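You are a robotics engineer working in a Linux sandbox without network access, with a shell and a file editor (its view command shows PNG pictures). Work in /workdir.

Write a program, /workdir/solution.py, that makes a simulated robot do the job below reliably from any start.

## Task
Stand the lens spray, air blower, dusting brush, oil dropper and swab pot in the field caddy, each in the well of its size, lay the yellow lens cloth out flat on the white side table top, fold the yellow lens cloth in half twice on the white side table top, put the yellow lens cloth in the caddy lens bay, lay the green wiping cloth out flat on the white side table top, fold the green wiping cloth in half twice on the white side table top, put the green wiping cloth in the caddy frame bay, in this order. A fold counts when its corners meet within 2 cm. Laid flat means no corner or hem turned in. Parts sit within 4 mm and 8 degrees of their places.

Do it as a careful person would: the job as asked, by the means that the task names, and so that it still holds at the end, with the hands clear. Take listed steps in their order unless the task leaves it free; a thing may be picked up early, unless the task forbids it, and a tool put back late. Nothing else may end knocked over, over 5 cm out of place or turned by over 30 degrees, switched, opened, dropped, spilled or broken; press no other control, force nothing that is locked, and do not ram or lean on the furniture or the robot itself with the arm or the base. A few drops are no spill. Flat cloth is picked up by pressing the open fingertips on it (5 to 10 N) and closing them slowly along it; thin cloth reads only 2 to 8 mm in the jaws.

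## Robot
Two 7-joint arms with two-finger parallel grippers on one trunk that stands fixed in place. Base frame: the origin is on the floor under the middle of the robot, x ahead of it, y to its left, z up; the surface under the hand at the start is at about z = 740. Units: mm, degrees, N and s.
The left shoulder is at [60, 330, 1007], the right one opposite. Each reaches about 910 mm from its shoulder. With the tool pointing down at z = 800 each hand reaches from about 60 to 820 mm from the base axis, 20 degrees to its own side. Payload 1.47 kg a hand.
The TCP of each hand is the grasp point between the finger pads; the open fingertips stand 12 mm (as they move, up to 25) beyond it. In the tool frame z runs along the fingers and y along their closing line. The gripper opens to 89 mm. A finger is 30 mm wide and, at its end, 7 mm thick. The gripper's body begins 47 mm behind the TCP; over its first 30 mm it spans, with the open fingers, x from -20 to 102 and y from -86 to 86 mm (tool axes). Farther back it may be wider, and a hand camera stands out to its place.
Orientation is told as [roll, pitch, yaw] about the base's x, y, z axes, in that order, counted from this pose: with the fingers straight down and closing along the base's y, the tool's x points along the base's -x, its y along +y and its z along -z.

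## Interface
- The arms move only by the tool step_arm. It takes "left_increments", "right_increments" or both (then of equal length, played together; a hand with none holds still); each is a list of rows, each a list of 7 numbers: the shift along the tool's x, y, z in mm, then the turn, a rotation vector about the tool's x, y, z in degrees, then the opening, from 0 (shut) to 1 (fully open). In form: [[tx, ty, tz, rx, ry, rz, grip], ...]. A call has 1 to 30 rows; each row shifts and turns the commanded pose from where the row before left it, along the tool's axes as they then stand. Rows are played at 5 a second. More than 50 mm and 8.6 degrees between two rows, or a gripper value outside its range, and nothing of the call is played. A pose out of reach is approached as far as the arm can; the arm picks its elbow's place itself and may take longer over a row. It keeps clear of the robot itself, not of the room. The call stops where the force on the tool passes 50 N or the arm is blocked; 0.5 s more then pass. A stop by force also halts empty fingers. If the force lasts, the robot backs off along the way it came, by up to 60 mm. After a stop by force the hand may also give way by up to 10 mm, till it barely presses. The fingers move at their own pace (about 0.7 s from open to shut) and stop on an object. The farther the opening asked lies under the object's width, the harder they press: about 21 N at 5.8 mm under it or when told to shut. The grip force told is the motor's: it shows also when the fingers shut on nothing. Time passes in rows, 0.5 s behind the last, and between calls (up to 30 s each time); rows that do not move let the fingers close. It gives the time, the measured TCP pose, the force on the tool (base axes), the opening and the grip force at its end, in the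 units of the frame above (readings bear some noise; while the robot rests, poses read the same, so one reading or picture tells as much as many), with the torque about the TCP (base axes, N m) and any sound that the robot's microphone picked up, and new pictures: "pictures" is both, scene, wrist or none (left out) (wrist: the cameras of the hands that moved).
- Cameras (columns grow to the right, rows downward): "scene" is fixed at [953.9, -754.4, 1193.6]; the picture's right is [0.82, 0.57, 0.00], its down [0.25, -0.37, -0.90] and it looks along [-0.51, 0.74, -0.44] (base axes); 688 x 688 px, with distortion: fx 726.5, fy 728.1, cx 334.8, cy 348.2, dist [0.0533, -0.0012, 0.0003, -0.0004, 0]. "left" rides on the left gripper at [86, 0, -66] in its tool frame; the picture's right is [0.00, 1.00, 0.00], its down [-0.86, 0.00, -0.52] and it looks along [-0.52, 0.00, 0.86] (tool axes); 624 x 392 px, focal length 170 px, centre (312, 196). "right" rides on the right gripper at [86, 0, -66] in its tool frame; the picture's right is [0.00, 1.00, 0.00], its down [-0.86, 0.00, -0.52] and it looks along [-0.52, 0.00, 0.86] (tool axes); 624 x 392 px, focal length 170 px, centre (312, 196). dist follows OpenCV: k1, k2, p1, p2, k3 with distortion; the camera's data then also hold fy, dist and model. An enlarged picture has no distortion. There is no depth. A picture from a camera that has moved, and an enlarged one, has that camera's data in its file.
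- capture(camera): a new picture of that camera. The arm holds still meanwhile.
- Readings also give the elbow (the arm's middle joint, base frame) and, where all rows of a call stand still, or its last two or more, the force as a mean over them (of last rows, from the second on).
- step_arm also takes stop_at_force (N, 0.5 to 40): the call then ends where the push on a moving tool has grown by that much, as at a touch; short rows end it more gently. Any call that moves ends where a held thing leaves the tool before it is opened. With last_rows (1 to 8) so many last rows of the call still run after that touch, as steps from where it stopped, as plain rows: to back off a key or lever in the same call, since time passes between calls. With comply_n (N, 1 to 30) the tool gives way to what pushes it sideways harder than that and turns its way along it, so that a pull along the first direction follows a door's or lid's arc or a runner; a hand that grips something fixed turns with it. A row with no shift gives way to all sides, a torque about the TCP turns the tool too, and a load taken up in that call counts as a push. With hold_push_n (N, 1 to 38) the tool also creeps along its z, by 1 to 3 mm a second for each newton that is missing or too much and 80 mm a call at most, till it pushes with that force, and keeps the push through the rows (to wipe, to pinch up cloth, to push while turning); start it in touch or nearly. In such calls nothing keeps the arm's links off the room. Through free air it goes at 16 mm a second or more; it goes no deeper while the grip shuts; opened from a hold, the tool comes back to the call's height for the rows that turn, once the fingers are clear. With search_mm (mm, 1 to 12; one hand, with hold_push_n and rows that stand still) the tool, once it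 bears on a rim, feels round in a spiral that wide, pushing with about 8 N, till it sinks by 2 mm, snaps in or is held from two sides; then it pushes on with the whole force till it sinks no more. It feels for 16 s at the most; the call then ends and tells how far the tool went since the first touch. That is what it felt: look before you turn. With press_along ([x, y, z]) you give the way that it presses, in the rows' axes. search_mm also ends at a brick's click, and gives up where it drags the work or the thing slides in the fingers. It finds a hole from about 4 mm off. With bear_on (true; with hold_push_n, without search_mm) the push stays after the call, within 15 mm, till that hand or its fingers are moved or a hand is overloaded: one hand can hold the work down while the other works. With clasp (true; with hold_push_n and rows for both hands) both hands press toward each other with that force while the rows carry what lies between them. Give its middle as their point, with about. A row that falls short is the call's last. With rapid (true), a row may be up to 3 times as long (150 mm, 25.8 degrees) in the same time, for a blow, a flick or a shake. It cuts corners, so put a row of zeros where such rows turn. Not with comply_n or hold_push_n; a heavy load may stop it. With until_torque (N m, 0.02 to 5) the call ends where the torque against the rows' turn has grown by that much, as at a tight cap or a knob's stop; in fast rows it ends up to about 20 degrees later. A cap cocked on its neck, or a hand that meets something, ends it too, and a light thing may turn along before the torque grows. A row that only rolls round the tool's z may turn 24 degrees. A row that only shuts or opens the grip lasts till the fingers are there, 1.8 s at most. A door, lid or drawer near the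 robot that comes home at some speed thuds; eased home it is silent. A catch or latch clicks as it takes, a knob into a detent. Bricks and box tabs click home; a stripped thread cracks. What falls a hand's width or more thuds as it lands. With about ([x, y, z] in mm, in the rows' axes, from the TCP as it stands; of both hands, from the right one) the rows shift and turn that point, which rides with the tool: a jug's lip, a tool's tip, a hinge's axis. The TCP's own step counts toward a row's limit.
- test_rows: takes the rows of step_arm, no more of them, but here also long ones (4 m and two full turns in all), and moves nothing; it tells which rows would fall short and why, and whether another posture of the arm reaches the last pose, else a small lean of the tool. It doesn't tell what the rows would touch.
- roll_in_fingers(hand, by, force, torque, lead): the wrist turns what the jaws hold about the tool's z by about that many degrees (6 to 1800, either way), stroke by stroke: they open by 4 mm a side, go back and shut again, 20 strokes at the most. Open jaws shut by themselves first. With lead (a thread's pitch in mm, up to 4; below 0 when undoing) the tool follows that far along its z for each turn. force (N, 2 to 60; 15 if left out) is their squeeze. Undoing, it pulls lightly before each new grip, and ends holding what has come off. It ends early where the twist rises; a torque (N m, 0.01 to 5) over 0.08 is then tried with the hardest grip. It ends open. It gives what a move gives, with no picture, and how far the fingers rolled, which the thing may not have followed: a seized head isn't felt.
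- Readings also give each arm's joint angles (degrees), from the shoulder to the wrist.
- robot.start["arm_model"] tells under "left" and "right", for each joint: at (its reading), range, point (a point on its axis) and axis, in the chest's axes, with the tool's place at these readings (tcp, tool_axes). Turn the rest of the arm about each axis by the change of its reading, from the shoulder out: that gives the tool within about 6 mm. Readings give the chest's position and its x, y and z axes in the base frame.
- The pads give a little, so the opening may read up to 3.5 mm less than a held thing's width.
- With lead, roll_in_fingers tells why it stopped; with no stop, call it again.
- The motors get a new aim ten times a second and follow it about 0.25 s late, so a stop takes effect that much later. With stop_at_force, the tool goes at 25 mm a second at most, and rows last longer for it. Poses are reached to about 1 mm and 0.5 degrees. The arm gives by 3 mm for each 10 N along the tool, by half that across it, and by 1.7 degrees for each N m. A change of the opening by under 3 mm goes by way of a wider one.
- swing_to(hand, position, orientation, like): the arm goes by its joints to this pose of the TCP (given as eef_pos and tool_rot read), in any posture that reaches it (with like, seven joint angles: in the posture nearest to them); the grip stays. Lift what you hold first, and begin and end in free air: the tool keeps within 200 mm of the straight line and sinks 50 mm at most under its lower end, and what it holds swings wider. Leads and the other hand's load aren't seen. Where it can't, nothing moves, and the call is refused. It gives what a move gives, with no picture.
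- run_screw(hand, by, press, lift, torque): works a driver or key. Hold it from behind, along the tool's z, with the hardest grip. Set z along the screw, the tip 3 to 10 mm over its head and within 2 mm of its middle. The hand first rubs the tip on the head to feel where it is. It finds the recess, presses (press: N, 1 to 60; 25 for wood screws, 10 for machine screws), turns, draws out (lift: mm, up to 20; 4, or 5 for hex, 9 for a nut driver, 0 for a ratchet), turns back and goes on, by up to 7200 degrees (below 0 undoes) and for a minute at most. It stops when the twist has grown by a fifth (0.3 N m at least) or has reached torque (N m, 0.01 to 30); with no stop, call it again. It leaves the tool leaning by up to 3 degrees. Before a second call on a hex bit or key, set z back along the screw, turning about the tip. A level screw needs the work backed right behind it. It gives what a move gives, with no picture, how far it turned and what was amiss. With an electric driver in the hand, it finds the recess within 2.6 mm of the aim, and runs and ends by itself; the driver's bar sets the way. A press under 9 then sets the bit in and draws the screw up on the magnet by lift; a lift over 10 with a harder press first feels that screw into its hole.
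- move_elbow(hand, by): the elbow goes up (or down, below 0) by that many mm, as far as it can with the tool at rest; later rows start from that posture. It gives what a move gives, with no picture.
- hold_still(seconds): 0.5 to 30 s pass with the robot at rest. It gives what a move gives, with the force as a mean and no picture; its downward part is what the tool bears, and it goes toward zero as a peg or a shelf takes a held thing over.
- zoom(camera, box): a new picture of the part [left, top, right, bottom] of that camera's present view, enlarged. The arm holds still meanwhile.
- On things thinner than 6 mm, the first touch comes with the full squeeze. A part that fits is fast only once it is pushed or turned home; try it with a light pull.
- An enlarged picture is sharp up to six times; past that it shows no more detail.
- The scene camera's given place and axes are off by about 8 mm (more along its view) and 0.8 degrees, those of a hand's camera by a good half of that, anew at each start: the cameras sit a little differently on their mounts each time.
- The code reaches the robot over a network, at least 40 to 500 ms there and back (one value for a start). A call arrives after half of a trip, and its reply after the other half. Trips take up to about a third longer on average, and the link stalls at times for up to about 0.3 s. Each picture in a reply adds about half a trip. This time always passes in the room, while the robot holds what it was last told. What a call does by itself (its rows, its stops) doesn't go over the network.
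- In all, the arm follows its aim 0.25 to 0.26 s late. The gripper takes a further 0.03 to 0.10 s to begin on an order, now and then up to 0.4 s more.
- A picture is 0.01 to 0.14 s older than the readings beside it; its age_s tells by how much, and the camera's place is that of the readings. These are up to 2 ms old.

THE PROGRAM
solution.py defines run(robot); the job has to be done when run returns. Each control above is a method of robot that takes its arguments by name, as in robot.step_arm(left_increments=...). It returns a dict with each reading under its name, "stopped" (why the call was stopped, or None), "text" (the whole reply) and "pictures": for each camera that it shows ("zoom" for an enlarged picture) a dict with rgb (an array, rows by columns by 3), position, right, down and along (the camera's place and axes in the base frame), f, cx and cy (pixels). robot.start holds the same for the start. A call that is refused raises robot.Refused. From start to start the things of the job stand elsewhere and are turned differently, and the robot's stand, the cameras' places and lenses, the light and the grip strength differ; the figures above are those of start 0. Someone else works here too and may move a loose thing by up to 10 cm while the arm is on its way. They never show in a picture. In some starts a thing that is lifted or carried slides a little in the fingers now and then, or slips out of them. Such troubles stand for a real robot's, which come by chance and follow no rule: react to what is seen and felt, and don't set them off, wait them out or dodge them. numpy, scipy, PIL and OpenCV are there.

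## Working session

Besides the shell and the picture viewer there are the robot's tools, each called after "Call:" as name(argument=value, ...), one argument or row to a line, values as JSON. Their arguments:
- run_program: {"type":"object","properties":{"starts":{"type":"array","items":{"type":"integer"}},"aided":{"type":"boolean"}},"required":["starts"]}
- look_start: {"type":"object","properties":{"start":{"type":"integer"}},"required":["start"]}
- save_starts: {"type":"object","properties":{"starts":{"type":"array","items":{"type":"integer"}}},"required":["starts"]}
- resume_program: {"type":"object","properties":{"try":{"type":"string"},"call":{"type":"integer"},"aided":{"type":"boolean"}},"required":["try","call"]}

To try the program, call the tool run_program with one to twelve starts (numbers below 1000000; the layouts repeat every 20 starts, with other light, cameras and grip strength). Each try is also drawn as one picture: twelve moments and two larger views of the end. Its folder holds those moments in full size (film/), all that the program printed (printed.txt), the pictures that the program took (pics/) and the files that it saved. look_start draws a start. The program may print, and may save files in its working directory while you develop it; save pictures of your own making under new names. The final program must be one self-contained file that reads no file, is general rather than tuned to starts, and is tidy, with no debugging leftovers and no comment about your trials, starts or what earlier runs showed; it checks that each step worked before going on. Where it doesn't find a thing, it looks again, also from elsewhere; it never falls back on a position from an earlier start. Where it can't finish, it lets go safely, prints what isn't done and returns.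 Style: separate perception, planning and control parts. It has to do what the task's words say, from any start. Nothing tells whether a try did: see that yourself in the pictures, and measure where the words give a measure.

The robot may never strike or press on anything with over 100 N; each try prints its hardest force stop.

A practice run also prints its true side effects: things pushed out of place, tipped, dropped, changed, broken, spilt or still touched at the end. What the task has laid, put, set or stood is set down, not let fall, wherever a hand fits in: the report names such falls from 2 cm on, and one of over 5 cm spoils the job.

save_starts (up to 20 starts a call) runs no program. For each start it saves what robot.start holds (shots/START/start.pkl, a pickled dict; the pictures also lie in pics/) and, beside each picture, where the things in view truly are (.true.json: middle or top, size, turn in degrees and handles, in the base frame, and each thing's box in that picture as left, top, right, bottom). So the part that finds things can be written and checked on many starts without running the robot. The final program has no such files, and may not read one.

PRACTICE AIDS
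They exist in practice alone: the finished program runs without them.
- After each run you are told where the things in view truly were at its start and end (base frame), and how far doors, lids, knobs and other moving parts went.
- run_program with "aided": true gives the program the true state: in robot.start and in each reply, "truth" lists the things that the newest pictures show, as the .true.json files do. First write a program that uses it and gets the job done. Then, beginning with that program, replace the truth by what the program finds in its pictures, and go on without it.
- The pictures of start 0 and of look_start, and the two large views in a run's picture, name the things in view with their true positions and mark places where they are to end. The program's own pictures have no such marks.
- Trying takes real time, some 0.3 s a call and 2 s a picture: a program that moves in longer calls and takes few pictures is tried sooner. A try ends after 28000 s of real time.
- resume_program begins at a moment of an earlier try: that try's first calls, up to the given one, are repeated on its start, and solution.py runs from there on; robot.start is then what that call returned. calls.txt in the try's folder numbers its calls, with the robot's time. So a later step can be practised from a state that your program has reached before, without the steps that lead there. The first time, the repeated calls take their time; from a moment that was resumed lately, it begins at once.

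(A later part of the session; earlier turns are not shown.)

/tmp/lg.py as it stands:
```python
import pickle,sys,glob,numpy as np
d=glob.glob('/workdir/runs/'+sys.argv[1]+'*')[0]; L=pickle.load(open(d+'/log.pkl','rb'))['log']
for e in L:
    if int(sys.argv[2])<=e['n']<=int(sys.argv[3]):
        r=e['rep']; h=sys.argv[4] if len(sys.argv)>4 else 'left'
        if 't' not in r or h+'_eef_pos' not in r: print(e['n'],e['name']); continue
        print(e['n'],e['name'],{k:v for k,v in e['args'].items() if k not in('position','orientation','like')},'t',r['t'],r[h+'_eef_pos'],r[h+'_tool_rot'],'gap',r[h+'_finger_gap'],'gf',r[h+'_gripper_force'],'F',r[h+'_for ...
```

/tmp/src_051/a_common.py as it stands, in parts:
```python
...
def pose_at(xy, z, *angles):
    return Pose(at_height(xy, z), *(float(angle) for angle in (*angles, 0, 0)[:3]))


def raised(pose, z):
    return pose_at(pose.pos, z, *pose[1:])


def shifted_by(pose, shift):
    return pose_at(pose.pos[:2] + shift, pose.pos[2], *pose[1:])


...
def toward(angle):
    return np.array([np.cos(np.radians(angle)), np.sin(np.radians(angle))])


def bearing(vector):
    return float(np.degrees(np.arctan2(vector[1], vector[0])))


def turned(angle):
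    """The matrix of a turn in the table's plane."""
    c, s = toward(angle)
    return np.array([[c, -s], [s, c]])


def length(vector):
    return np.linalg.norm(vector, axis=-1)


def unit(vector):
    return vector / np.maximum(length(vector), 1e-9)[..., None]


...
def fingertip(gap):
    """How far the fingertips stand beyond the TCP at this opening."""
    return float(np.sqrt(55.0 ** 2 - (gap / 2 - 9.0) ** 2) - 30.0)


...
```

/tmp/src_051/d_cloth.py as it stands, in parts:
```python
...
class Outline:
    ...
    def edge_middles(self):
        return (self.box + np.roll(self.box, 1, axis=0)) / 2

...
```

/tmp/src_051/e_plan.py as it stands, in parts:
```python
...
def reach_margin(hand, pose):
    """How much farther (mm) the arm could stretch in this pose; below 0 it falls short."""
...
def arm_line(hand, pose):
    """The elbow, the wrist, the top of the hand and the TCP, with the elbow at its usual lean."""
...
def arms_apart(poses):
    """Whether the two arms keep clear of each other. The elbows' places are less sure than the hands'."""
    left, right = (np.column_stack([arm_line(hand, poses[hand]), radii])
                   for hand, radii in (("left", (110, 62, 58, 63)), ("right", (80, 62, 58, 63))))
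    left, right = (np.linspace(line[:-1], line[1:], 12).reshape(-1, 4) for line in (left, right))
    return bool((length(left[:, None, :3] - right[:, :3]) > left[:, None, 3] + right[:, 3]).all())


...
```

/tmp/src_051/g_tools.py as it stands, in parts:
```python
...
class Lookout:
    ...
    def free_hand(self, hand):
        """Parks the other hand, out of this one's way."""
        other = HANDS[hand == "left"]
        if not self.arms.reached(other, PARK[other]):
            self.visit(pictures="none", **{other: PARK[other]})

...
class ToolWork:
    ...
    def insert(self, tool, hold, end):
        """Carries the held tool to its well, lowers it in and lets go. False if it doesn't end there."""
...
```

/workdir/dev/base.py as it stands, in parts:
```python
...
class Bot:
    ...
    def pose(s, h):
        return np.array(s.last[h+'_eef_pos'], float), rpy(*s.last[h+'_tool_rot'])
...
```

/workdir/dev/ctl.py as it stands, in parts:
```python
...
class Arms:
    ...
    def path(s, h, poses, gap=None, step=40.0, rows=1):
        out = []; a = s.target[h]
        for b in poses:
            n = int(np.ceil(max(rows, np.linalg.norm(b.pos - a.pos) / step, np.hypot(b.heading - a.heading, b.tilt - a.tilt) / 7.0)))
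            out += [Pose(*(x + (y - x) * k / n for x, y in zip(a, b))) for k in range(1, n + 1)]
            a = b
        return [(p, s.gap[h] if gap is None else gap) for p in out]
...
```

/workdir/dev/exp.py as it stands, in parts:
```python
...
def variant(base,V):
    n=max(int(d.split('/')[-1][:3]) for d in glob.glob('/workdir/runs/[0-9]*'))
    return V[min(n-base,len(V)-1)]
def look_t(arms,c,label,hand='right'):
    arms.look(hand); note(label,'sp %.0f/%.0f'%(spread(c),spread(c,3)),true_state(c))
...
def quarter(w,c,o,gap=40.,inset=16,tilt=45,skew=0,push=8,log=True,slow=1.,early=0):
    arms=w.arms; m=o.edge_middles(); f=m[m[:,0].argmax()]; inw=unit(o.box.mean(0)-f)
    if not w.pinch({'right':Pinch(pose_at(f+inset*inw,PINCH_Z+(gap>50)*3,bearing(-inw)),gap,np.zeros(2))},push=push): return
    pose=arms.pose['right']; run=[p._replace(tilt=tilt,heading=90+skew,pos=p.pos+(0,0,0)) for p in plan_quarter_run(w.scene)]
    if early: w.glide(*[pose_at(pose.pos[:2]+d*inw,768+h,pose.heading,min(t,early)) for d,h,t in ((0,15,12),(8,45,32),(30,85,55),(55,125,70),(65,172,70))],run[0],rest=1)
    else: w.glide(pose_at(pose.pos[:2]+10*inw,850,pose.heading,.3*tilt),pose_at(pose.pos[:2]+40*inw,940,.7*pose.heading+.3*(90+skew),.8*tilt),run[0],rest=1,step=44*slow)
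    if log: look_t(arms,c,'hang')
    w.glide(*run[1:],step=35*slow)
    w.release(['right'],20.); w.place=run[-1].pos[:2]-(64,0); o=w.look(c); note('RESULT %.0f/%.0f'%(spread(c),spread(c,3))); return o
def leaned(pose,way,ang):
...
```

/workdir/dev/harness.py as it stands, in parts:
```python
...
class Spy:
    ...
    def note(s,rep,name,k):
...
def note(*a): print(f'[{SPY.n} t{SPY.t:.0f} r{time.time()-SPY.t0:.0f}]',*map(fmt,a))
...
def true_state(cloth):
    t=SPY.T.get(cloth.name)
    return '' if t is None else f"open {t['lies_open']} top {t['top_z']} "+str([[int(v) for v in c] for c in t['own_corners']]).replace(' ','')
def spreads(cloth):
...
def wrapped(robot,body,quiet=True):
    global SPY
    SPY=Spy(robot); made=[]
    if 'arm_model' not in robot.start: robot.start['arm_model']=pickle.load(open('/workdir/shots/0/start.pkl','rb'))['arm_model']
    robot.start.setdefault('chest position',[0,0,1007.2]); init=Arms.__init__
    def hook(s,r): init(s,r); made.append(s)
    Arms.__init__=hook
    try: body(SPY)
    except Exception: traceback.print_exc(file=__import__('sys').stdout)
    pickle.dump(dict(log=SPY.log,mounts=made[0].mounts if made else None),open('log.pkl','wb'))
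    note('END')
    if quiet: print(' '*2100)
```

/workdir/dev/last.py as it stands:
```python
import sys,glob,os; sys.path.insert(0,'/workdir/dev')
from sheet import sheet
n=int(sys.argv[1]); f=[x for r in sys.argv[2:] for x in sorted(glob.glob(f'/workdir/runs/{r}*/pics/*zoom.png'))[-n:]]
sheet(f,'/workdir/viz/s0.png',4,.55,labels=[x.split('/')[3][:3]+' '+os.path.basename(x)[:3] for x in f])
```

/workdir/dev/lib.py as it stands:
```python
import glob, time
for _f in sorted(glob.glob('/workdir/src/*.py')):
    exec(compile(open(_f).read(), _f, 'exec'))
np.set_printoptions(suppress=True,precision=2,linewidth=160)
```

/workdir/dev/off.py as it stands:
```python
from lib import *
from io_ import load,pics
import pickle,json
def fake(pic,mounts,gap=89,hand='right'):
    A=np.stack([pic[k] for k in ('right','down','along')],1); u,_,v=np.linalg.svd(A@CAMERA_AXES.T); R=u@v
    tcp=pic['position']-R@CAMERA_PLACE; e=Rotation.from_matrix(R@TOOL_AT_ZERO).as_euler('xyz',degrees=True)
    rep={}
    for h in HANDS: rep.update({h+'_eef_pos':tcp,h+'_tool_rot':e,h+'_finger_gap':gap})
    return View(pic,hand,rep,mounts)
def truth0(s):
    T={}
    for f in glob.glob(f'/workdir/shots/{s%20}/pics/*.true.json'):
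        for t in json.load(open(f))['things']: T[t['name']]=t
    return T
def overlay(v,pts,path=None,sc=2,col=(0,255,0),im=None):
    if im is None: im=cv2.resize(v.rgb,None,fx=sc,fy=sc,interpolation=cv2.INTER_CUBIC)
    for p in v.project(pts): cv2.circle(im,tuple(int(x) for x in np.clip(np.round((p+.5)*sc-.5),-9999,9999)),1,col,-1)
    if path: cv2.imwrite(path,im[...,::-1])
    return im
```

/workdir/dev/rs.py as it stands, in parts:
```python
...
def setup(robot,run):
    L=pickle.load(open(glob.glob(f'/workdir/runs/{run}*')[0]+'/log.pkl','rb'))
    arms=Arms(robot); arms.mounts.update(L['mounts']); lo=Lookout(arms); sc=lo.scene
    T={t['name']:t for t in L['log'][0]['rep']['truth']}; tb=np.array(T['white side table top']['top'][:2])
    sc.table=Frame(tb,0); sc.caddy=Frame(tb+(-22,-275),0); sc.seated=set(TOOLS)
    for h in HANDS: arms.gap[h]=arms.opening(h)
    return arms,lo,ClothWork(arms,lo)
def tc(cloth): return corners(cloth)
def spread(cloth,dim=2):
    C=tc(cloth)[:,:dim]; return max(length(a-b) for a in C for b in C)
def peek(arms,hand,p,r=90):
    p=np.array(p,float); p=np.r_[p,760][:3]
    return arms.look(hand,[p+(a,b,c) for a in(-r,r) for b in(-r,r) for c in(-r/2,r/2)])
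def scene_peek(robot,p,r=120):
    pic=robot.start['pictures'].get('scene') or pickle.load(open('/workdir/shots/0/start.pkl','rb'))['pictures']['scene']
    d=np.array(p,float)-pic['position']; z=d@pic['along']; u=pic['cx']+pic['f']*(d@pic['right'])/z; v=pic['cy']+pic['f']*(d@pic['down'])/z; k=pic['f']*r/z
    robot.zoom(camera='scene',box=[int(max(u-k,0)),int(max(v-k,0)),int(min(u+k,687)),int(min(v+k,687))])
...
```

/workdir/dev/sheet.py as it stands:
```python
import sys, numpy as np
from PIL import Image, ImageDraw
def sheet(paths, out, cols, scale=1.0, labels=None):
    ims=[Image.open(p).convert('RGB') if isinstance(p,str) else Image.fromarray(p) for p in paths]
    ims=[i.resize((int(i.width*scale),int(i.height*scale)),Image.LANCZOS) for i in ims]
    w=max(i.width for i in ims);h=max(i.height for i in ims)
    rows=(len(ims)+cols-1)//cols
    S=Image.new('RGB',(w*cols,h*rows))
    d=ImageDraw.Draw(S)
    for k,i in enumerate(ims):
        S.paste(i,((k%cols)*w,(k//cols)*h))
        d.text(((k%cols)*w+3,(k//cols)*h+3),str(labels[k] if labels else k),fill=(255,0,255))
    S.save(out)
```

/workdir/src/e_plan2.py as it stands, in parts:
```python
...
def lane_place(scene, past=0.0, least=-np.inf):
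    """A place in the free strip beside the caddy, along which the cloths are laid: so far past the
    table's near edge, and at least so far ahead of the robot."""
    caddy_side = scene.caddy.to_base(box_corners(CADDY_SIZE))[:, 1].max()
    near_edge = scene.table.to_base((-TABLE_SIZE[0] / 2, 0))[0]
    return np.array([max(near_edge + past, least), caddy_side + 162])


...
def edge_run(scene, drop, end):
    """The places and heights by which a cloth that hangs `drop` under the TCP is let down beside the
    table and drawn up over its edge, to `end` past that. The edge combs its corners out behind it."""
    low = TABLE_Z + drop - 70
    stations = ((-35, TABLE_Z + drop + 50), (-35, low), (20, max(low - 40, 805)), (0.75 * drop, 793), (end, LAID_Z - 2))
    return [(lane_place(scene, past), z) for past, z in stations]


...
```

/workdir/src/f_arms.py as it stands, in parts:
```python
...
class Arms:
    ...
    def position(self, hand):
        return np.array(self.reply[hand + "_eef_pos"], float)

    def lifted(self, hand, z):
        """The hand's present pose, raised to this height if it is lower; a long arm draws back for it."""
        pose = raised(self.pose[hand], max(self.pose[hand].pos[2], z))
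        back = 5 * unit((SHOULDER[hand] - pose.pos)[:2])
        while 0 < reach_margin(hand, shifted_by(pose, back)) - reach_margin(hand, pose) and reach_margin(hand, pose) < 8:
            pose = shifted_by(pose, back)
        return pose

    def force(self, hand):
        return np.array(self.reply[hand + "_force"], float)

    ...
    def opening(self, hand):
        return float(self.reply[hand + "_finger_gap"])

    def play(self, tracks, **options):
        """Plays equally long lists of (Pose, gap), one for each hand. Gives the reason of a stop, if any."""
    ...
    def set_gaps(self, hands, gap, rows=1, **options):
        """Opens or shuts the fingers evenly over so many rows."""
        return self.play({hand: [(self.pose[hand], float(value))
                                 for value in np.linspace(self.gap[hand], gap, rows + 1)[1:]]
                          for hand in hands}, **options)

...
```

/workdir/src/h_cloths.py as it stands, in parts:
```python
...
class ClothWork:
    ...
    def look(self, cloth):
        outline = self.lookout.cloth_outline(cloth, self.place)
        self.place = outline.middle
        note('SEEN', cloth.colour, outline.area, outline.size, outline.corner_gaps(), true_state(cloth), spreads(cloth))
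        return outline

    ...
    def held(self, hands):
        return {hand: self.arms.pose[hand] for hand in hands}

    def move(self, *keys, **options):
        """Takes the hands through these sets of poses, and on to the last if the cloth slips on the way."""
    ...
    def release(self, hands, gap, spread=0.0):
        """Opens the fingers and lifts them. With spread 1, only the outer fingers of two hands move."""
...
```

```bash
cd /workdir; cat > dev/lab2.py <<'E'
from exp import *
def cur():
    return [c for c in CLOTHS if harness.SPY.T.get(c.name,{}).get('lies_open',0)>.4][0]
def tilted(xy,heading,tilt,gap):
    """pinch whose lowest fingertip corner bears at xy"""
    t=np.radians(tilt); tip=fingertip(gap); ahead=tip*np.sin(t)-np.sign(t)*13*np.cos(t); down=tip*np.cos(t)+13*abs(np.sin(t))
    return Pinch(pose_at(xy-ahead*toward(heading),TABLE_Z+down+7,heading,tilt),gap,np.zeros(2))
def ends(o):
    m=o.edge_middles(); F=m[m[:,0].argmax()]; N=m[m[:,0].argmin()]; u=unit(F-N)
    rim=o.rim[abs((o.rim-N)@turned(90)@u)<25]; d=(rim-N)@u; N=N+u*np.median(d[d<60]); F=F+u*(np.median(d[d>60])-length(F-m[m[:,0].argmin()]))
    return F,N,u
def pinch_only(w,hand,pin,push,hover=860,peekat=None):
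    arms=w.arms
    arms.go(hand,arms.lifted(hand,900),raised(shifted_by(pin.pose,60*toward(pin.pose.heading)*(hand=='left')),900),gap=pin.gap)
    arms.go(hand,raised(pin.pose,815),rest=2)
    if peekat is not None: peek(arms,hand,peekat,80)
    arms.go(hand,raised(pin.pose,pin.pose.pos[2]+12),pin.pose,rest=1,step=20)
    note('at',arms.position(hand)-pin.pose.pos,arms.force(hand))
    arms.set_gaps([hand],pin.gap,3,hold_push_n=push)
    if peekat is not None: peek(arms,hand,peekat,60)
    gaps=[*np.linspace(pin.gap,8,int(pin.gap/5)+1)[1:],0.,0.,0.,0.]
    arms.play({hand:[(shifted_by(arms.pose[hand],pin.anchor*(pin.gap-max(g,2))/2),g) for g in gaps]},hold_push_n=push)
    note('pinched',hand,arms.opening(hand),arms.position(hand))
def lay_y(w,c,way=-1,peeks=True,st=((250,905),(250,890),(150,862),(40,785),(0,772)),endy=-75):
    arms=w.arms; P=w.held(HANDS); mid=np.mean([p.pos[:2] for p in P.values()],axis=0); end=np.array([mid[0]-20,lane_place(w.scene)[1]+endy])
    K=lambda xy,z:{h:pose_at(p.pos[:2]+xy-mid,z,*p[1:]) for h,p in P.items()}
    w.move(K(mid,850),K(mid,905),step=30,rest=2); look_t(arms,c,'hang','left')
    if peeks: scene_peek(arms.robot,np.r_[mid,840],130)
    w.move(K(end-(0,way*st[0][0]),st[0][1]),step=30,rest=2)
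    w.move(*(K(end-(0,way*b),z) for b,z in st[1:]),step=30)
    w.release(HANDS,20.); w.place=end-(0,way*60)
def e3(w,c,o,lift=45,gapF=50.,gapN=70.,tF=-15,tN=-25,pushN=4,peeks=True,**k):
    arms=w.arms; F,N,u=ends(o); h=bearing(u); note('ends',F,N)
    w.lookout.free_hand('right'); pinch_only(w,'right',tilted(F-10*u,h,tF,gapF),8.)
    arms.go('right',raised(arms.pose['right'],arms.pose['right'].pos[2]+lift),step=15,rest=1)
    pinch_only(w,'left',tilted(N+16*u,h-180,tN,gapN),pushN,peekat=N+20*u if peeks else None)
    lay_y(w,c,peeks=peeks,**k); o=w.look(c); note('RESULT %.0f/%.0f'%(spread(c),spread(c,3))); return o
E
cat > solution.py <<'E'
import sys; sys.path.insert(0,'/workdir/dev')
from lab2 import *
def body(robot):
    run,f=variant(59,[('051_start148',e3)])
    arms,lo,w=setup(robot,run); c=cur(); w.place=tc(c).mean(0)[:2]; o=w.look(c)
    f(w,c,o)
def run(robot): wrapped(robot,body)
E
cat > /tmp/t8.py <<'E'
import sys; sys.path.insert(0,'/workdir/dev')
from fake import *
from lib import *
for F in ((545,76),(525,76),(440,176),(475,126)):
    F=np.array(F,float); r=pose_at(F-(15,0),770,0,-15); l=pose_at(F-(108,0),770,-180,-25)
    print(F,reach_margin('right',r),reach_margin('left',l),arms_apart(dict(left=l,right=r)),arm_line('left',l).round().tolist())
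E
python3 /tmp/t8.py
```

```text
[545.  76.] 43.36361353304096 71.90283139251903 False [[28.0, 123.0, 1219.0], [266.0, 95.0, 963.0], [333.0, 76.0, 994.0], [437.0, 76.0, 770.0]]
[525.  76.] 59.21823716842698 80.62732242434208 False [[13.0, 130.0, 1223.0], [247.0, 98.0, 963.0], [313.0, 76.0, 994.0], [417.0, 76.0, 770.0]]
[440. 176.] 51.41836709228107 -35.41859091283726 False [[-50.0, 186.0, 1244.0], [159.0, 181.0, 962.0], [228.0, 176.0, 994.0], [332.0, 176.0, 770.0]]
[475. 126.] 63.97145372159332 22.845876407679498 False [[-25.0, 158.0, 1235.0], [195.0, 141.0, 962.0], [263.0, 126.0, 994.0], [367.0, 126.0, 770.0]]
```

Call:
resume_program(
  try="051_start148",
  call=181,
  aided=true,
)

```text
start 148: the program ran to its end; ended at 429 s after 54 calls; force stops 0; side effects: none; picture: runs/059_start148/film.png
truly, at the start (base frame, mm): dusting brush middle [279.0, -21.0, 785.0], turned -9.0 degrees; lens spray middle [399.0, 25.0, 790.0], turned -123.0 degrees; oil dropper middle [564.0, 3.0, 772.0], turned 16.0 degrees; air blower middle [466.0, -20.0, 799.0], turned 77.0 degrees; swab pot middle [322.0, 143.0, 780.0], turned 116.0 degrees; yellow lens cloth middle [367.0, 313.0, 755.0], its own corners [[290.0, 347.0, 741.0], [341.0, 320.0, 741.0], [447.0, 216.0, 741.0], [305.0, 314.0, 760.0]], 27% lying open; white side table top top [510.0, 99.0, 740.0], turned -90.0 degrees; caddy lens bay top [344.0, -177.0, 744.0], turned -90.0 degrees; green wiping cloth middle [514.0, 323.0, 757.0], its own corners [[548.0, 371.0, 741.0], [571.0, 303.0, 742.0], [555.0, 306.0, 780.0], [421.0, 348.0, 741.0]], 26% lying open; caddy frame bay top [509.0, -177.0, 744.0], turned -90.0 degrees; field caddy middle [488.0, -177.0, 757.0], turned -90.0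 degrees; stub aerial middle [445.0, -349.0, 795.0], turned -90.0 degrees; stub aerial middle [445.0, -393.0, 795.0], turned -90.0 degrees; green key cap middle [283.0, -365.0, 775.0], turned -90.0 degrees; bench scale middle [595.0, -385.0, 769.0], turned -90.0 degrees; round cell middle [385.0, -415.0, 781.0], turned -90.0 degrees
truly, at the end (base frame, mm): dusting brush middle [617.0, -117.0, 789.0], turned -32.0 degrees; lens spray middle [615.0, -176.0, 793.0], turned -153.0 degrees; oil dropper middle [616.0, -236.0, 776.0], turned -8.0 degrees; air blower middle [681.0, -135.0, 803.0], turned 58.0 degrees; swab pot middle [681.0, -220.0, 784.0], turned 49.0 degrees; yellow lens cloth middle [461.0, 12.0, 749.0], its own corners [[391.0, 64.0, 742.0], [435.0, 39.0, 741.0], [394.0, 69.0, 741.0], [389.0, 63.0, 741.0]], 25% lying open; white side table top top [510.0, 99.0, 740.0], turned -90.0 degrees; caddy lens bay top [344.0, -177.0, 744.0], turned -90.0 degrees; green wiping cloth middle [514.0, 323.0, 757.0], its own corners [[548.0, 371.0, 741.0], [571.0, 303.0, 742.0], [555.0, 306.0, 780.0], [421.0, 348.0, 741.0]], 26% lying open; caddy frame bay top [509.0, -177.0, 744.0], turned -90.0 degrees; stub aerial middle [445.0, -349.0, 795.0], turned -90.0 degrees; stub aerial middle [445.0, -393.0, 795.0], turned -90.0 degrees; green key cap middle [283.0, -365.0, 775.0], turned -90.0 degrees; round cell middle [385.0, -415.0, 781.0], turned -90.0 degrees; round cell middle [333.0, -415.0, 781.0], turned -90.0 degrees; stub aerial middle [445.0, -437.0, 795.0], turned -90.0 degrees
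ht hand out of reach, approached as far as the arm can: row 1 (row 1: the arm is stretched; short by 38.0 mm and 1.0 degrees)
[44 t411 r194]   release ((3.20 [430.9,2.2,774.4]) (2.10 [515.0,3.2,772.5]))
[54 t429 r226] SEEN yellow 15990 [126.0,140.6] [7.5,5.5,15.0,3.7] open 0.25 top 773.0 [[391,64,742],[435,39,741],[394,69,741],[389,63,741]] SP 52/52
[54 t429 r226] RESULT 52/52
[54 t429 r226] END
```

```bash
cd /workdir; cut -c1-220 runs/059_*/printed.txt | grep -v "^ *$"; python3 dev/last.py 8 059
```

```text
[2 t350 r2] SEEN yellow 31489 [127.3,254.6] [4.1,0.0,1.4,6.0] open 0.5 top 751.0 [[432,201,741],[426,-44,746],[427,-50,741],[436,201,741]] PAIRS 8
[2 t350 r2] ends [554.6,74.1] [429.0,77.9]
[7 t360 r11] at [-0.7,-0.3,0.8] [0.8,0.5,-0.3]
[9 t366 r27] pinched right 2.60 [536.4,75.3,768.9]
[18 t380 r72] at [-0.1,0.3,0.1] [0.6,0.1,0.6]
[21 t389 r98] pinched left 2.70 [450.2,76.6,770.1]
  [23] > taken
[23 t391 r109] hang sp 45/48 open 0.11 top 915.0 [[437,88,796],[440,43,813],[426,49,798],[441,80,789]]
  [26] > right hand out of reach, approached as far as the arm can: row 5 (row 5: the arm is stretched; short by 24.0 mm and 0.0 degrees)
  [27] > right hand out of reach, approached as far as the arm can: row 1 (row 1: the arm is stretched; short by 46.0 mm and 0.0 degrees)
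  [28] > right hand out of reach, approached as far as the arm can: row 1 (row 1: the arm is stretched; short by 48.0 mm and 1.0 degrees)
  [29] > right hand out of reach, approached as far as the arm can: row 1 (row 1: the arm is stretched; short by 49.0 mm and 2.0 degrees)
  [30] > right hand out of reach, approached as far as the arm can: row 1 (row 1: the arm is stretched; short by 49.0 mm and 2.0 degrees)
  [31] > right hand out of reach, approached as far as the arm can: row 1 (row 1: the arm is stretched; short by 46.0 mm and 2.0 degrees)
  [32] > right hand out of reach, approached as far as the arm can: row 1 (row 1: the arm is stretched; short by 45.0 mm and 2.0 degrees)
  [33] > right hand out of reach, approached as far as the arm can: row 1 (row 1: the arm is stretched; short by 46.0 mm and 2.0 degrees)
  [34] > right hand out of reach, approached as far as the arm can: row 2 (row 2: the arm is stretched; short by 8.0 mm and 0.0 degrees)
  [35] > right hand out of reach, approached as far as the arm can: row 1 (row 1: the arm is stretched; short by 19.0 mm and 0.0 degrees)
  [36] > right hand out of reach, approached as far as the arm can: row 1 (row 1: the arm is stretched; short by 34.0 mm and 0.0 degrees)
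  [37] > right hand out of reach, approached as far as the arm can: row 1 (row 1: the arm is stretched; short by 46.0 mm and 1.0 degrees)
  [38] > right hand out of reach, approached as far as the arm can: row 1 (row 1: the arm is stretched; short by 45.0 mm and 1.0 degrees)
[38 t404 r158]   lean left 4.71 52.84 8.02 False
  [40] > right hand out of reach, approached as far as the arm can: row 1 (row 1: the arm is stretched; short by 45.0 mm and 1.0 degrees)
  [41] > right hand out of reach, approached as far as the arm can: row 1 (row 1: the arm is stretched; short by 48.0 mm and 1.0 degrees)
[41 t407 r171]   lean left 7.38 41.65 14.90 False
  [43] > right hand out of reach, approached as far as the arm can: row 1 (row 1: the arm is stretched; short by 38.0 mm and 1.0 degrees)
[44 t411 r194]   release ((3.20 [430.9,2.2,774.4]) (2.10 [515.0,3.2,772.5]))
[54 t429 r226] SEEN yellow 15990 [126.0,140.6] [7.5,5.5,15.0,3.7] open 0.25 top 773.0 [[391,64,742],[435,39,741],[394,69,741],[389,63,741]] SP 52/52
[54 t429 r226] RESULT 52/52
[54 t429 r226] END
```

View /workdir/viz/s0.png

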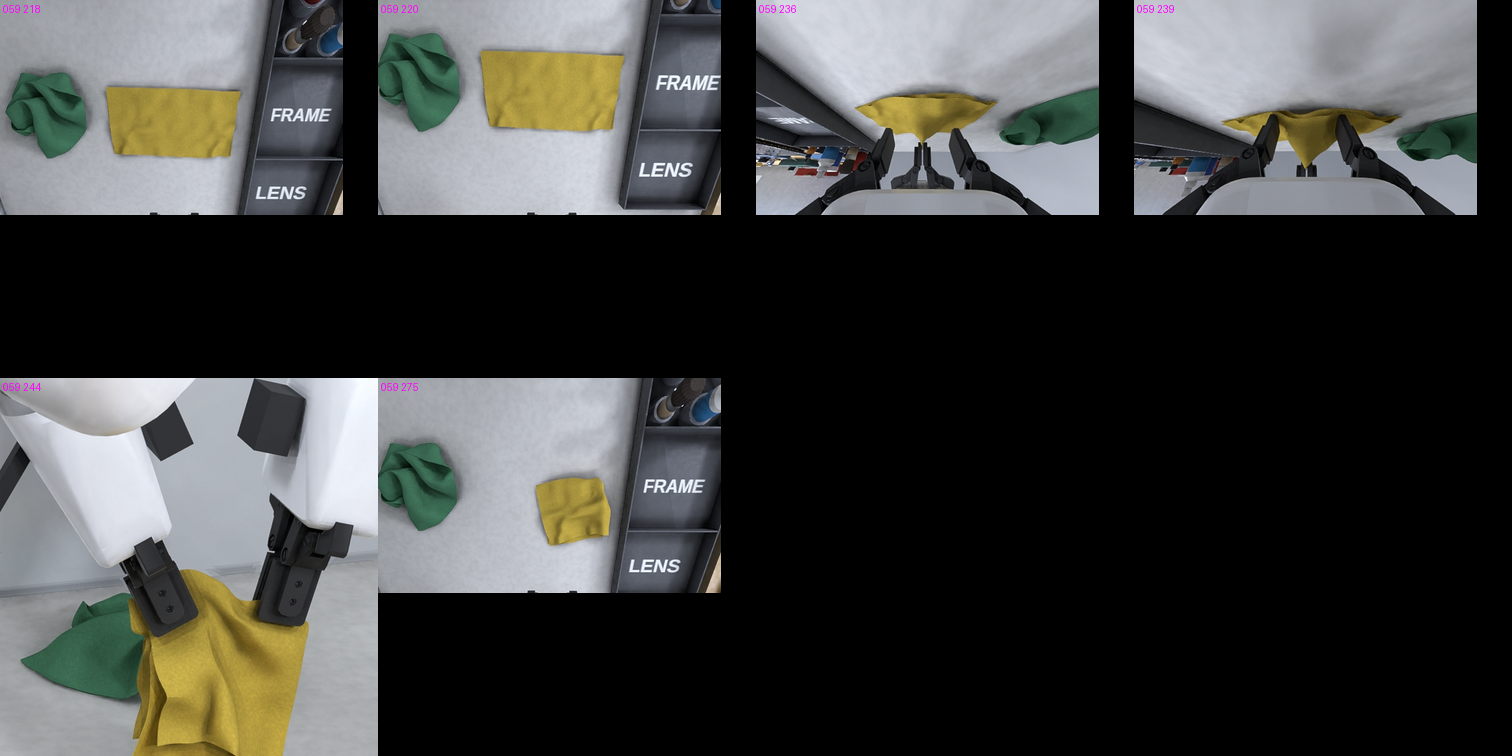

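```bash
cd /workdir; cat >> dev/lab2.py <<'E'
def single_edge(w,c,o,t0=-30,rel=57,early=70,gap=62.,inset=11,peeks=False,end=260):
    arms=w.arms; F,N,u=ends(o); h=bearing(u); note('ends',F,N)
    w.lookout.free_hand('right'); pinch_only(w,'right',tilted(F-inset*u,h,t0,gap),8.); p=arms.pose['right']; P=F-inset*u
    lift=[pose_at(P-b*u,z,h,t0+t*early/70) for b,z,t in ((0,783,12),(8,813,32),(30,853,55),(55,893,70),(65,960,70))]
    run=[pose_at(pl,max(z,774),90,t0+rel) for pl,z in edge_run(w.scene,185,end)]
    w.move(*({'right':q} for q in lift+[pose_at(lane_place(w.scene,60,400),975,30,t0+rel),run[0]]),rest=3); look_t(arms,c,'hang')
    if peeks:
        for q in run[1:]: w.move({'right':q},step=32); scene_peek(arms.robot,np.r_[run[1].pos[:2]+(60,0),800],170)
    else: w.move(*({'right':q} for q in run[1:]),step=32)
    w.release(['right'],18.); w.place=run[-1].pos[:2]+(-75,10); o=w.look(c); note('RESULT %.0f/%.0f'%(spread(c),spread(c,3))); return o
E
cat > solution.py <<'E'
import sys; sys.path.insert(0,'/workdir/dev')
from lab2 import *
def body(robot):
    run,f,k=variant(60,[('051_start148',single_edge,dict(peeks=True)),('051_start151',single_edge,{}),('051_start145',single_edge,{})])
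    arms,lo,w=setup(robot,run); c=cur(); w.place=tc(c).mean(0)[:2]; o=w.look(c)
    f(w,c,o,**k)
def run(robot): wrapped(robot,body)
E
cat > dev/pr.sh <<'E'
for r in "$@"; do for d in /workdir/runs/${r}_*; do echo "== $(basename $d)"; cut -c1-200 $d/printed.txt | grep -v "^ *$" | grep -v "> taken\|END\|out of reach"; grep -c "out of reach" $d/printed.txt; done; done
E
chmod +x dev/pr.sh; sed -i "s/    if quiet: print(' '\*2100)/    if quiet: print(' '*2100)/" dev/harness.py; sed -i "s/^    note('END')/    note('END'); print(' '*600)/" dev/harness.py
```

```text
(no output)
```

Call:
resume_program(
  try="051_start148",
  call=181,
  aided=true,
)

```text
start 148: the program ran to its end; ended at 394 s after 31 calls; force stops 0; side effects: none; picture: runs/060_start148/film.png
truly, at the start (base frame, mm): dusting brush middle [279.0, -21.0, 785.0], turned -9.0 degrees; lens spray middle [399.0, 25.0, 790.0], turned -123.0 degrees; oil dropper middle [564.0, 3.0, 772.0], turned 16.0 degrees; air blower middle [466.0, -20.0, 799.0], turned 77.0 degrees; swab pot middle [322.0, 143.0, 780.0], turned 116.0 degrees; yellow lens cloth middle [367.0, 313.0, 755.0], its own corners [[290.0, 347.0, 741.0], [341.0, 320.0, 741.0], [447.0, 216.0, 741.0], [305.0, 314.0, 760.0]], 27% lying open; white side table top top [510.0, 99.0, 740.0], turned -90.0 degrees; caddy lens bay top [344.0, -177.0, 744.0], turned -90.0 degrees; green wiping cloth middle [514.0, 323.0, 757.0], its own corners [[548.0, 371.0, 741.0], [571.0, 303.0, 742.0], [555.0, 306.0, 780.0], [421.0, 348.0, 741.0]], 26% lying open; caddy frame bay top [509.0, -177.0, 744.0], turned -90.0 degrees; field caddy middle [488.0, -177.0, 757.0], turned -90.0 degrees; stub aerial middle [445.0, -349.0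, 795.0], turned -90.0 degrees; stub aerial middle [445.0, -393.0, 795.0], turned -90.0 degrees; green key cap middle [283.0, -365.0, 775.0], turned -90.0 degrees; bench scale middle [595.0, -385.0, 769.0], turned -90.0 degrees; round cell middle [385.0, -415.0, 781.0], turned -90.0 degrees
truly, at the end (base frame, mm): dusting brush middle [617.0, -117.0, 789.0], turned -32.0 degrees; lens spray middle [615.0, -176.0, 793.0], turned -153.0 degrees; oil dropper middle [616.0, -236.0, 776.0], turned -8.0 degrees; air blower middle [681.0, -135.0, 803.0], turned 58.0 degrees; swab pot middle [681.0, -220.0, 784.0], turned 49.0 degrees; yellow lens cloth middle [432.0, 111.0, 749.0], its own corners [[352.0, 90.0, 757.0], [369.0, 125.0, 740.0], [352.0, 129.0, 741.0], [346.0, 125.0, 741.0]], 24% lying open; white side table top top [510.0, 99.0, 740.0], turned -90.0 degrees; caddy lens bay top [344.0, -177.0, 744.0], turned -90.0 degrees; green wiping cloth middle [514.0, 323.0, 757.0], its own corners [[548.0, 371.0, 741.0], [571.0, 303.0, 742.0], [555.0, 306.0, 780.0], [421.0, 348.0, 741.0]], 26% lying open; caddy frame bay top [509.0, -177.0, 744.0], turned -90.0 degrees; stub aerial middle [445.0, -349.0, 795.0], turned -90.0 degrees; stub aerial middle [445.0, -393.0, 795.0], turned -90.0 degrees; green key cap middle [283.0, -365.0, 775.0], turned -90.0 degrees; round cell middle [385.0, -415.0, 781.0], turned -90.0 degrees; round cell middle [333.0, -415.0, 781.0], turned -90.0 degrees; stub aerial middle [445.0, -437.0, 795.0], turned -90.0 degrees
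```

Call:
resume_program(
  try="051_start151",
  call=124,
  aided=true,
)

```text
start 151: the program ran to its end; ended at 319 s after 23 calls; force stops 0; side effects: none; picture: runs/061_start151/film.png
truly, at the start (base frame, mm): dusting brush middle [529.0, -36.0, 785.0], turned -104.0 degrees; lens spray middle [318.0, 3.0, 790.0], turned 138.0 degrees; oil dropper middle [349.0, 77.0, 772.0], turned 167.0 degrees; air blower middle [405.0, 59.0, 799.0], turned 167.0 degrees; swab pot middle [626.0, 116.0, 780.0], turned -82.0 degrees; yellow lens cloth middle [417.0, 313.0, 755.0], its own corners [[340.0, 347.0, 741.0], [391.0, 320.0, 741.0], [497.0, 216.0, 741.0], [355.0, 313.0, 760.0]], 27% lying open; white side table top top [560.0, 98.0, 740.0], turned -90.0 degrees; caddy lens bay top [394.0, -177.0, 744.0], turned -90.0 degrees; green wiping cloth middle [565.0, 322.0, 757.0], its own corners [[598.0, 371.0, 741.0], [621.0, 303.0, 742.0], [605.0, 305.0, 780.0], [471.0, 347.0, 741.0]], 26% lying open; caddy frame bay top [559.0, -177.0, 744.0], turned -90.0 degrees; field caddy middle [538.0, -177.0, 757.0], turned -90.0 degrees; stub aerial middle [495.0, -349.0, 795.0], turned -90.0 degrees; stub aerial middle [495.0, -393.0, 795.0], turned -90.0 degrees; bench scale middle [645.0, -385.0, 769.0], turned -90.0 degrees
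truly, at the end (base frame, mm): dusting brush middle [666.0, -117.0, 789.0], turned -112.0 degrees; lens spray middle [666.0, -176.0, 793.0], turned 101.0 degrees; oil dropper middle [667.0, -237.0, 776.0], turned 120.0 degrees; air blower middle [730.0, -135.0, 803.0], turned 164.0 degrees; swab pot middle [730.0, -220.0, 784.0], turned -126.0 degrees; yellow lens cloth middle [484.0, 105.0, 745.0], its own corners [[397.0, 101.0, 744.0], [405.0, 115.0, 743.0], [404.0, 129.0, 742.0], [408.0, 122.0, 741.0]], 27% lying open; white side table top top [560.0, 98.0, 740.0], turned -90.0 degrees; caddy lens bay top [394.0, -177.0, 744.0], turned -90.0 degrees; green wiping cloth middle [565.0, 322.0, 757.0], its own corners [[598.0, 371.0, 741.0], [621.0, 303.0, 742.0], [605.0, 305.0, 780.0], [471.0, 347.0, 741.0]], 26% lying open; caddy frame bay top [559.0, -177.0, 744.0], turned -90.0 degrees; green key cap middle [333.0, -365.0, 775.0], turned -90.0 degrees; round cell middle [383.0, -415.0, 781.0], turned -90.0 degrees; stub aerial middle [495.0, -349.0, 795.0], turned -90.0 degrees; red key cap middle [333.0, -415.0, 775.0], turned -90.0 degrees; round cell middle [435.0, -415.0, 781.0], turned -90.0 degrees; stub aerial middle [495.0, -393.0, 795.0], turned -90.0 degrees
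```

```bash
cd /workdir; dev/pr.sh 060 061; python3 dev/last.py 6 060 061
```

```text
== 060_start148
[2 t350 r2] SEEN yellow 31455 [127.3,254.5] [4.0,0.0,0.0,5.9] open 0.5 top 751.0 [[432,201,741],[426,-44,746],[427,-50,741],[436,201,741]] PAIRS 8
[2 t350 r2] ends [554.6,74.0] [429.2,77.8]
[13 t364 r16] at [-5.1,-3.8,16.3] [-0.5,0.2,-0.2]
[15 t370 r35] pinched right 8.40 [526.3,72.4,770.2]
[18 t379 r75] hang sp 63/64 open 0.13 top 970.0 [[149,107,810],[212,100,819],[204,116,808],[184,111,802]]
[26 t386 r105]   release ((2.90 [485.0,76.4,772.7]))
[29 t393 r116]   untwist [38.4,-54.2,-24.4,153.6,-27.6,65.6,29.9]
[31 t394 r118] SEEN yellow 15392 [138.6,142.8] [17.8,5.9,24.5,24.2] open 0.24 top 780.0 [[352,90,757],[369,125,740],[352,129,741],[346,125,741]] SP 39/42
[31 t394 r118] RESULT 39/42
9
== 061_start151
[2 t266 r3] SEEN yellow 31669 [128.5,255.7] [2.8,2.6,1.1,2.0] open 0.49 top 755.0 [[426,206,744],[428,199,741],[425,-51,741],[427,-39,742]] PAIRS 12
[2 t266 r3] ends [546.5,77.0] [420.5,78.1]
[12 t281 r16] at [-2.8,-2.5,9.9] [-0.5,0.4,1.1]
[14 t290 r42] pinched right 2.50 [523.7,76.2,769.9]
[17 t299 r82] hang sp 32/32 open 0.11 top 978.0 [[223,118,811],[230,129,819],[249,136,816],[253,122,820]]
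[18 t304 r104]   release ((2.40 [534.7,76.6,773.8]))
[21 t317 r126]   untwist [37.9,-53.7,-24.5,153.9,-27.5,64.6,29.6]
[23 t319 r128] SEEN yellow 17131 [132.4,145.3] [16.9,10.1,18.0,7.0] open 0.27 top 775.0 [[397,101,744],[405,115,743],[404,129,742],[408,122,741]] SP 29/29
[23 t319 r128] RESULT 29/29
8
```

View /workdir/viz/s0.png

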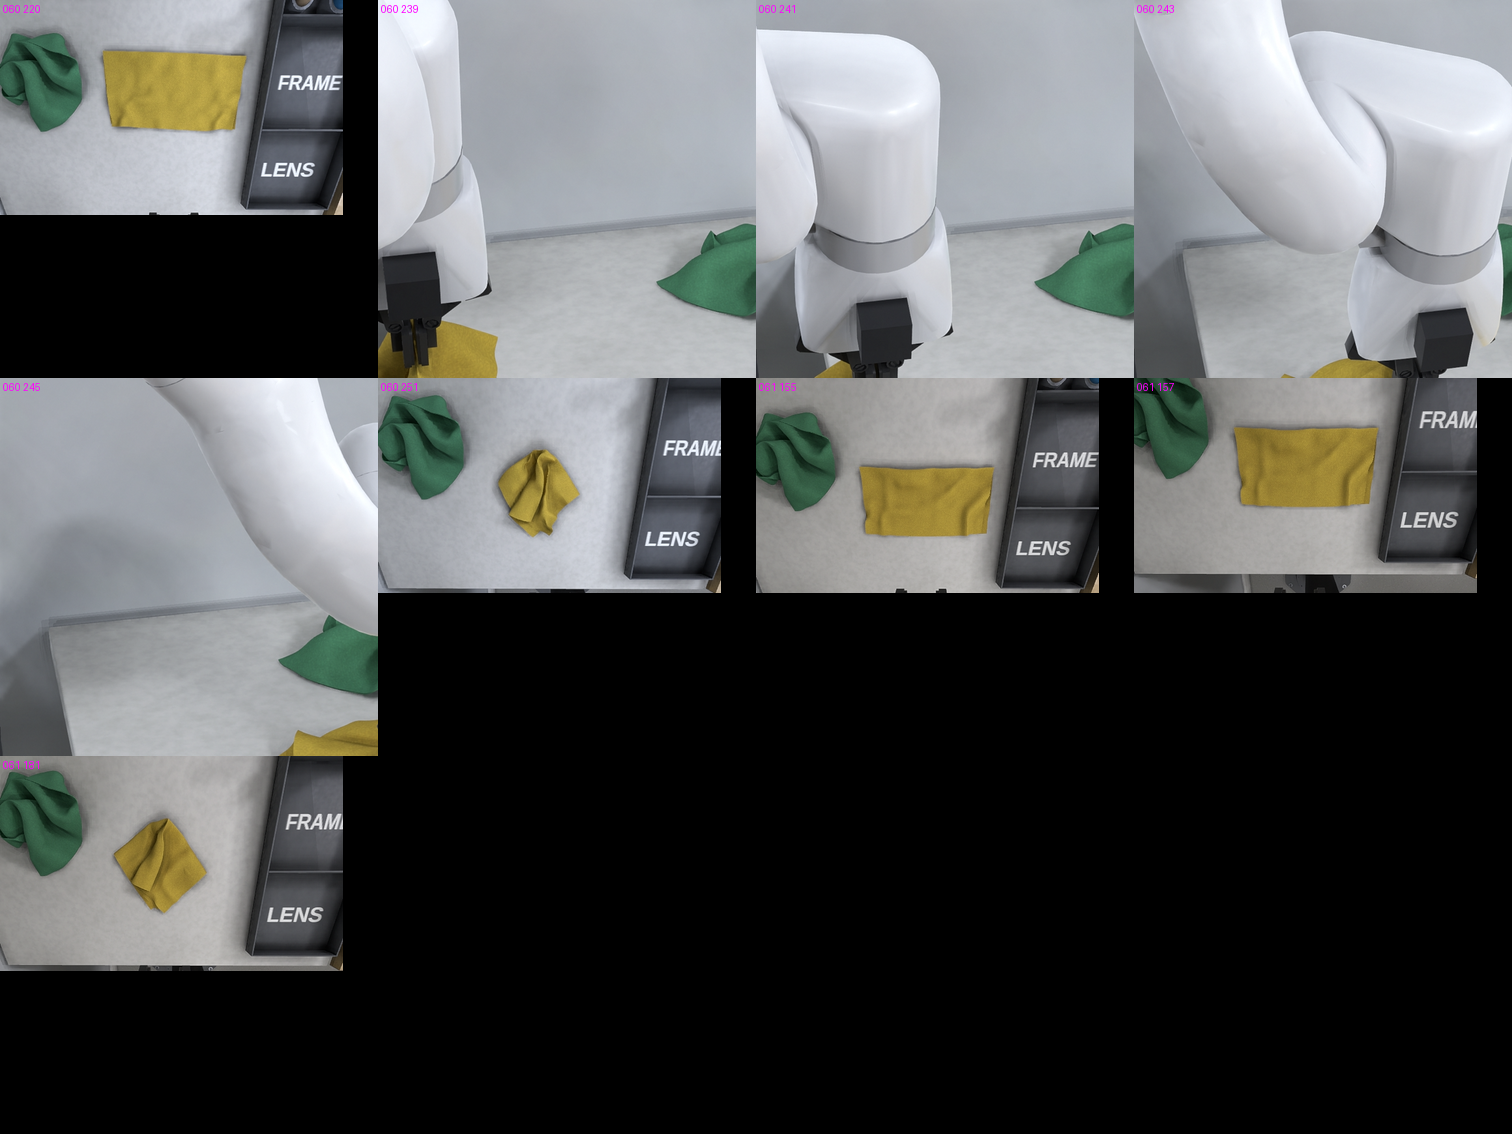

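```bash
cd /workdir; cat > /tmp/t8.py <<'E'
import sys; sys.path.insert(0,'/workdir/dev')
from lib import *
for tF,tN in ((-15,-25),(-10,-30),(-5,-35)):
  for Fx in (470,490,510,530):
    out=[]
    for lane in (76,126,176):
        m=[]
        for dy,z in ((0,770),(0,905),(55,905),(-135,770)):
            F=np.array([Fx,lane+dy]); m.append((reach_margin('right',pose_at(F-(17,0),z,0,tF)),reach_margin('left',pose_at(F-(105,0),z,-180,tN))))
        out.append(np.min(m,0).round().tolist())
    print(tF,tN,Fx,out)
E
python3 /tmp/t8.py; python3 /tmp/lg.py 059_start148 20 46 left 2>&1 | cut -c1-170
```

```text
-15 -25 470 [[46.0, 37.0], [11.0, 7.0], [-25.0, -16.0]]
-15 -25 490 [[32.0, 50.0], [-2.0, 22.0], [-38.0, -3.0]]
-15 -25 510 [[18.0, 58.0], [-15.0, 27.0], [-51.0, -11.0]]
-15 -25 530 [[4.0, 49.0], [-29.0, 19.0], [-64.0, -17.0]]
-10 -30 470 [[61.0, 21.0], [25.0, -11.0], [-12.0, -36.0]]
-10 -30 490 [[48.0, 34.0], [13.0, 3.0], [-24.0, -20.0]]
-10 -30 510 [[34.0, 47.0], [-1.0, 19.0], [-37.0, -4.0]]
-10 -30 530 [[20.0, 58.0], [-14.0, 27.0], [-50.0, -11.0]]
-5 -35 470 [[76.0, 5.0], [39.0, -28.0], [1.0, -55.0]]
-5 -35 490 [[63.0, 18.0], [27.0, -14.0], [-11.0, -39.0]]
-5 -35 510 [[49.0, 31.0], [14.0, 1.0], [-23.0, -23.0]]
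-5 -35 530 [[36.0, 46.0], [1.0, 17.0], [-35.0, -5.0]]
20 zoom
21 step_arm {'hold_push_n': 4} t 388.8 [450.2, 76.6, 770.1] [-0.3, -25.3, -1.8] gap 2.7 gf 22.8 F [-0.1, -0.3, 3.8] J [-91, -25, 135, 146, 24, -2, -157] el [100, 175, 125
22 step_arm {} t 391.4 [450.2, 78.1, 902.6] [-0.1, -25.2, -1.9] gap 2.7 gf 22.7 F [0.6, 0.2, -0.8] J [-35, -22, 74, 144, 14, 22, -154] el [13, 232, 1284] 
23 capture
24 zoom
25 move_elbow {'hand': 'left', 'by': -33.612709741863} t 392.8 [450.3, 78.1, 902.5] [-0.1, -25.2, -1.9] gap 2.7 gf 23.1 F [0.4, -0.2, -1.0] J [-43, -35, 81, 142, 41, 29, 
26 step_arm {} t 394.6 [439.4, 164.5, 902.8] [-0.2, -25.1, -1.8] gap 3.3 gf 23.2 F [2.8, -2.2, -2.3] J [-23, -27, 54, 155, 27, 22, -173] el [-22, 249, 1279] 
27 step_arm {} t 395.4 [439.2, 186.7, 904.5] [-0.2, -25.1, -2.5] gap 3.3 gf 24.0 F [8.8, -11.0, -5.2] J [-17, -26, 45, 157, 23, 21, -174] el [-23, 265, 1287] 
28 step_arm {} t 396.1 [436.4, 210.7, 906.8] [-0.4, -25.8, -2.8] gap 3.6 gf 24.7 F [10.6, -21.5, -6.9] J [-12, -27, 36, 160, 21, 19, -176] el [-30, 280, 1290] 
29 step_arm {} t 396.9 [431.8, 233.3, 907.2] [-0.5, -25.6, -2.1] gap 5.2 gf 28.4 F [11.4, -26.5, -5.0] J [-8, -29, 29, 162, 18, 20, -178] el [-32, 287, 1284] 
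30 step_arm {} t 397.7 [430.9, 247.3, 907.6] [-0.3, -25.5, -2.1] gap 4.9 gf 28.2 F [11.4, -30.7, -2.6] J [-6, -29, 24, 163, 15, 20, -178] el [-36, 301, 1286] 
31 step_arm {} t 398.4 [430.0, 252.4, 905.5] [-0.8, -25.4, -1.4] gap 5.8 gf 28.2 F [12.3, -34.0, -2.9] J [-5, -29, 22, 163, 15, 19, -178] el [-36, 301, 1287] 
32 step_arm {} t 399.2 [429.7, 252.4, 904.7] [0.2, -25.2, -2.4] gap 5.9 gf 28.3 F [12.6, -33.0, -3.4] J [-5, -28, 21, 163, 12, 19, -176] el [-35, 307, 1287] 
33 step_arm {} t 400.0 [429.5, 253.5, 904.7] [-0.2, -25.2, -2.1] gap 5.9 gf 28.0 F [11.8, -32.0, -2.3] J [-3, -28, 19, 164, 9, 19, -175] el [-37, 306, 1287] 
34 step_arm {} t 401.0 [429.7, 253.8, 903.1] [-0.1, -25.3, -2.0] gap 5.4 gf 28.5 F [10.0, -30.9, -1.0] J [0, -28, 15, 164, 5, 18, -172] el [-30, 316, 1292] 
35 step_arm {} t 401.8 [429.9, 253.2, 900.4] [-0.1, -25.3, -1.9] gap 5.4 gf 27.7 F [9.5, -30.0, -0.5] J [0, -27, 16, 164, 5, 18, -171] el [-29, 316, 1291] 
36 step_arm {} t 402.5 [429.4, 253.3, 899.1] [-0.3, -25.3, -1.9] gap 4.6 gf 27.8 F [9.6, -29.2, -1.0] J [2, -27, 13, 164, 2, 17, -169] el [-25, 322, 1291] 
37 step_arm {} t 403.3 [430.5, 254.0, 896.1] [-0.3, -25.3, -1.9] gap 4.6 gf 27.9 F [9.4, -28.5, -1.2] J [2, -26, 13, 164, 2, 16, -169] el [-22, 321, 1291] 
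38 step_arm {} t 404.1 [430.4, 253.7, 892.1] [-0.5, -25.3, -1.5] gap 4.4 gf 27.5 F [9.0, -25.7, 0.2] J [4, -25, 10, 165, -2, 15, -166] el [-20, 325, 1294] 
39 swing_to {'hand': 'left'} t 405.0 [433.2, 246.3, 893.9] [-0.8, -25.9, -2.7] gap 3.6 gf 24.6 F [5.5, -17.9, 0.0] J [2, -25, 14, 164, 4, 15, -171] el [-18, 324, 1292] 
40 step_arm {} t 405.8 [430.4, 240.5, 887.4] [-0.2, -25.2, -1.6] gap 3.2 gf 23.6 F [6.0, -12.8, 0.8] J [0, -24, 18, 164, 3, 15, -167] el [-14, 316, 1296] 
41 step_arm {} t 406.6 [427.1, 219.7, 875.6] [-0.2, -24.9, -0.8] gap 3.2 gf 23.0 F [1.4, -1.2, 1.0] J [0, -21, 20, 164, -4, 13, -157] el [2, 309, 1296] 
42 swing_to {'hand': 'left'} t 407.7 [427.6, 219.2, 875.5] [-0.2, -24.8, -0.7] gap 3.2 gf 23.0 F [0.7, -1.1, 0.5] J [-10, -23, 34, 163, 13, 13, -168] el [-6, 286, 1294] 
43 step_arm {} t 408.6 [428.3, 186.1, 870.0] [-0.3, -25.2, -1.6] gap 3.2 gf 23.0 F [-0.5, 0.8, -0.7] J [-11, -20, 38, 161, 6, 11, -159] el [6, 288, 1297] 
44 step_arm {} t 411.4 [430.9, 2.2, 774.4] [-0.3, -25.7, -2.1] gap 3.2 gf 22.7 F [0.9, 0.0, 2.1] J [-87, -27, 134, 139, -7, 5, -122] el [89, 163, 1253] 
45 step_arm {} t 413.4 [430.3, 3.4, 773.4] [-0.3, -25.5, -2.0] gap 20.4 gf 0.0 F [-0.3, -0.6, 0.9] J [-88, -26, 134, 139, -7, 5, -122] el [91, 163, 1251] 
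46 move_elbow {'hand': 'left', 'by': -46.012300264593705} t 415.1 [430.6, 3.0, 773.9] [-0.4, -25.5, -2.0] gap 20.4 gf 0.2 F [-0.8, 0.7, 1.0] J [-69, -41, 123, 134, 57, 13
```

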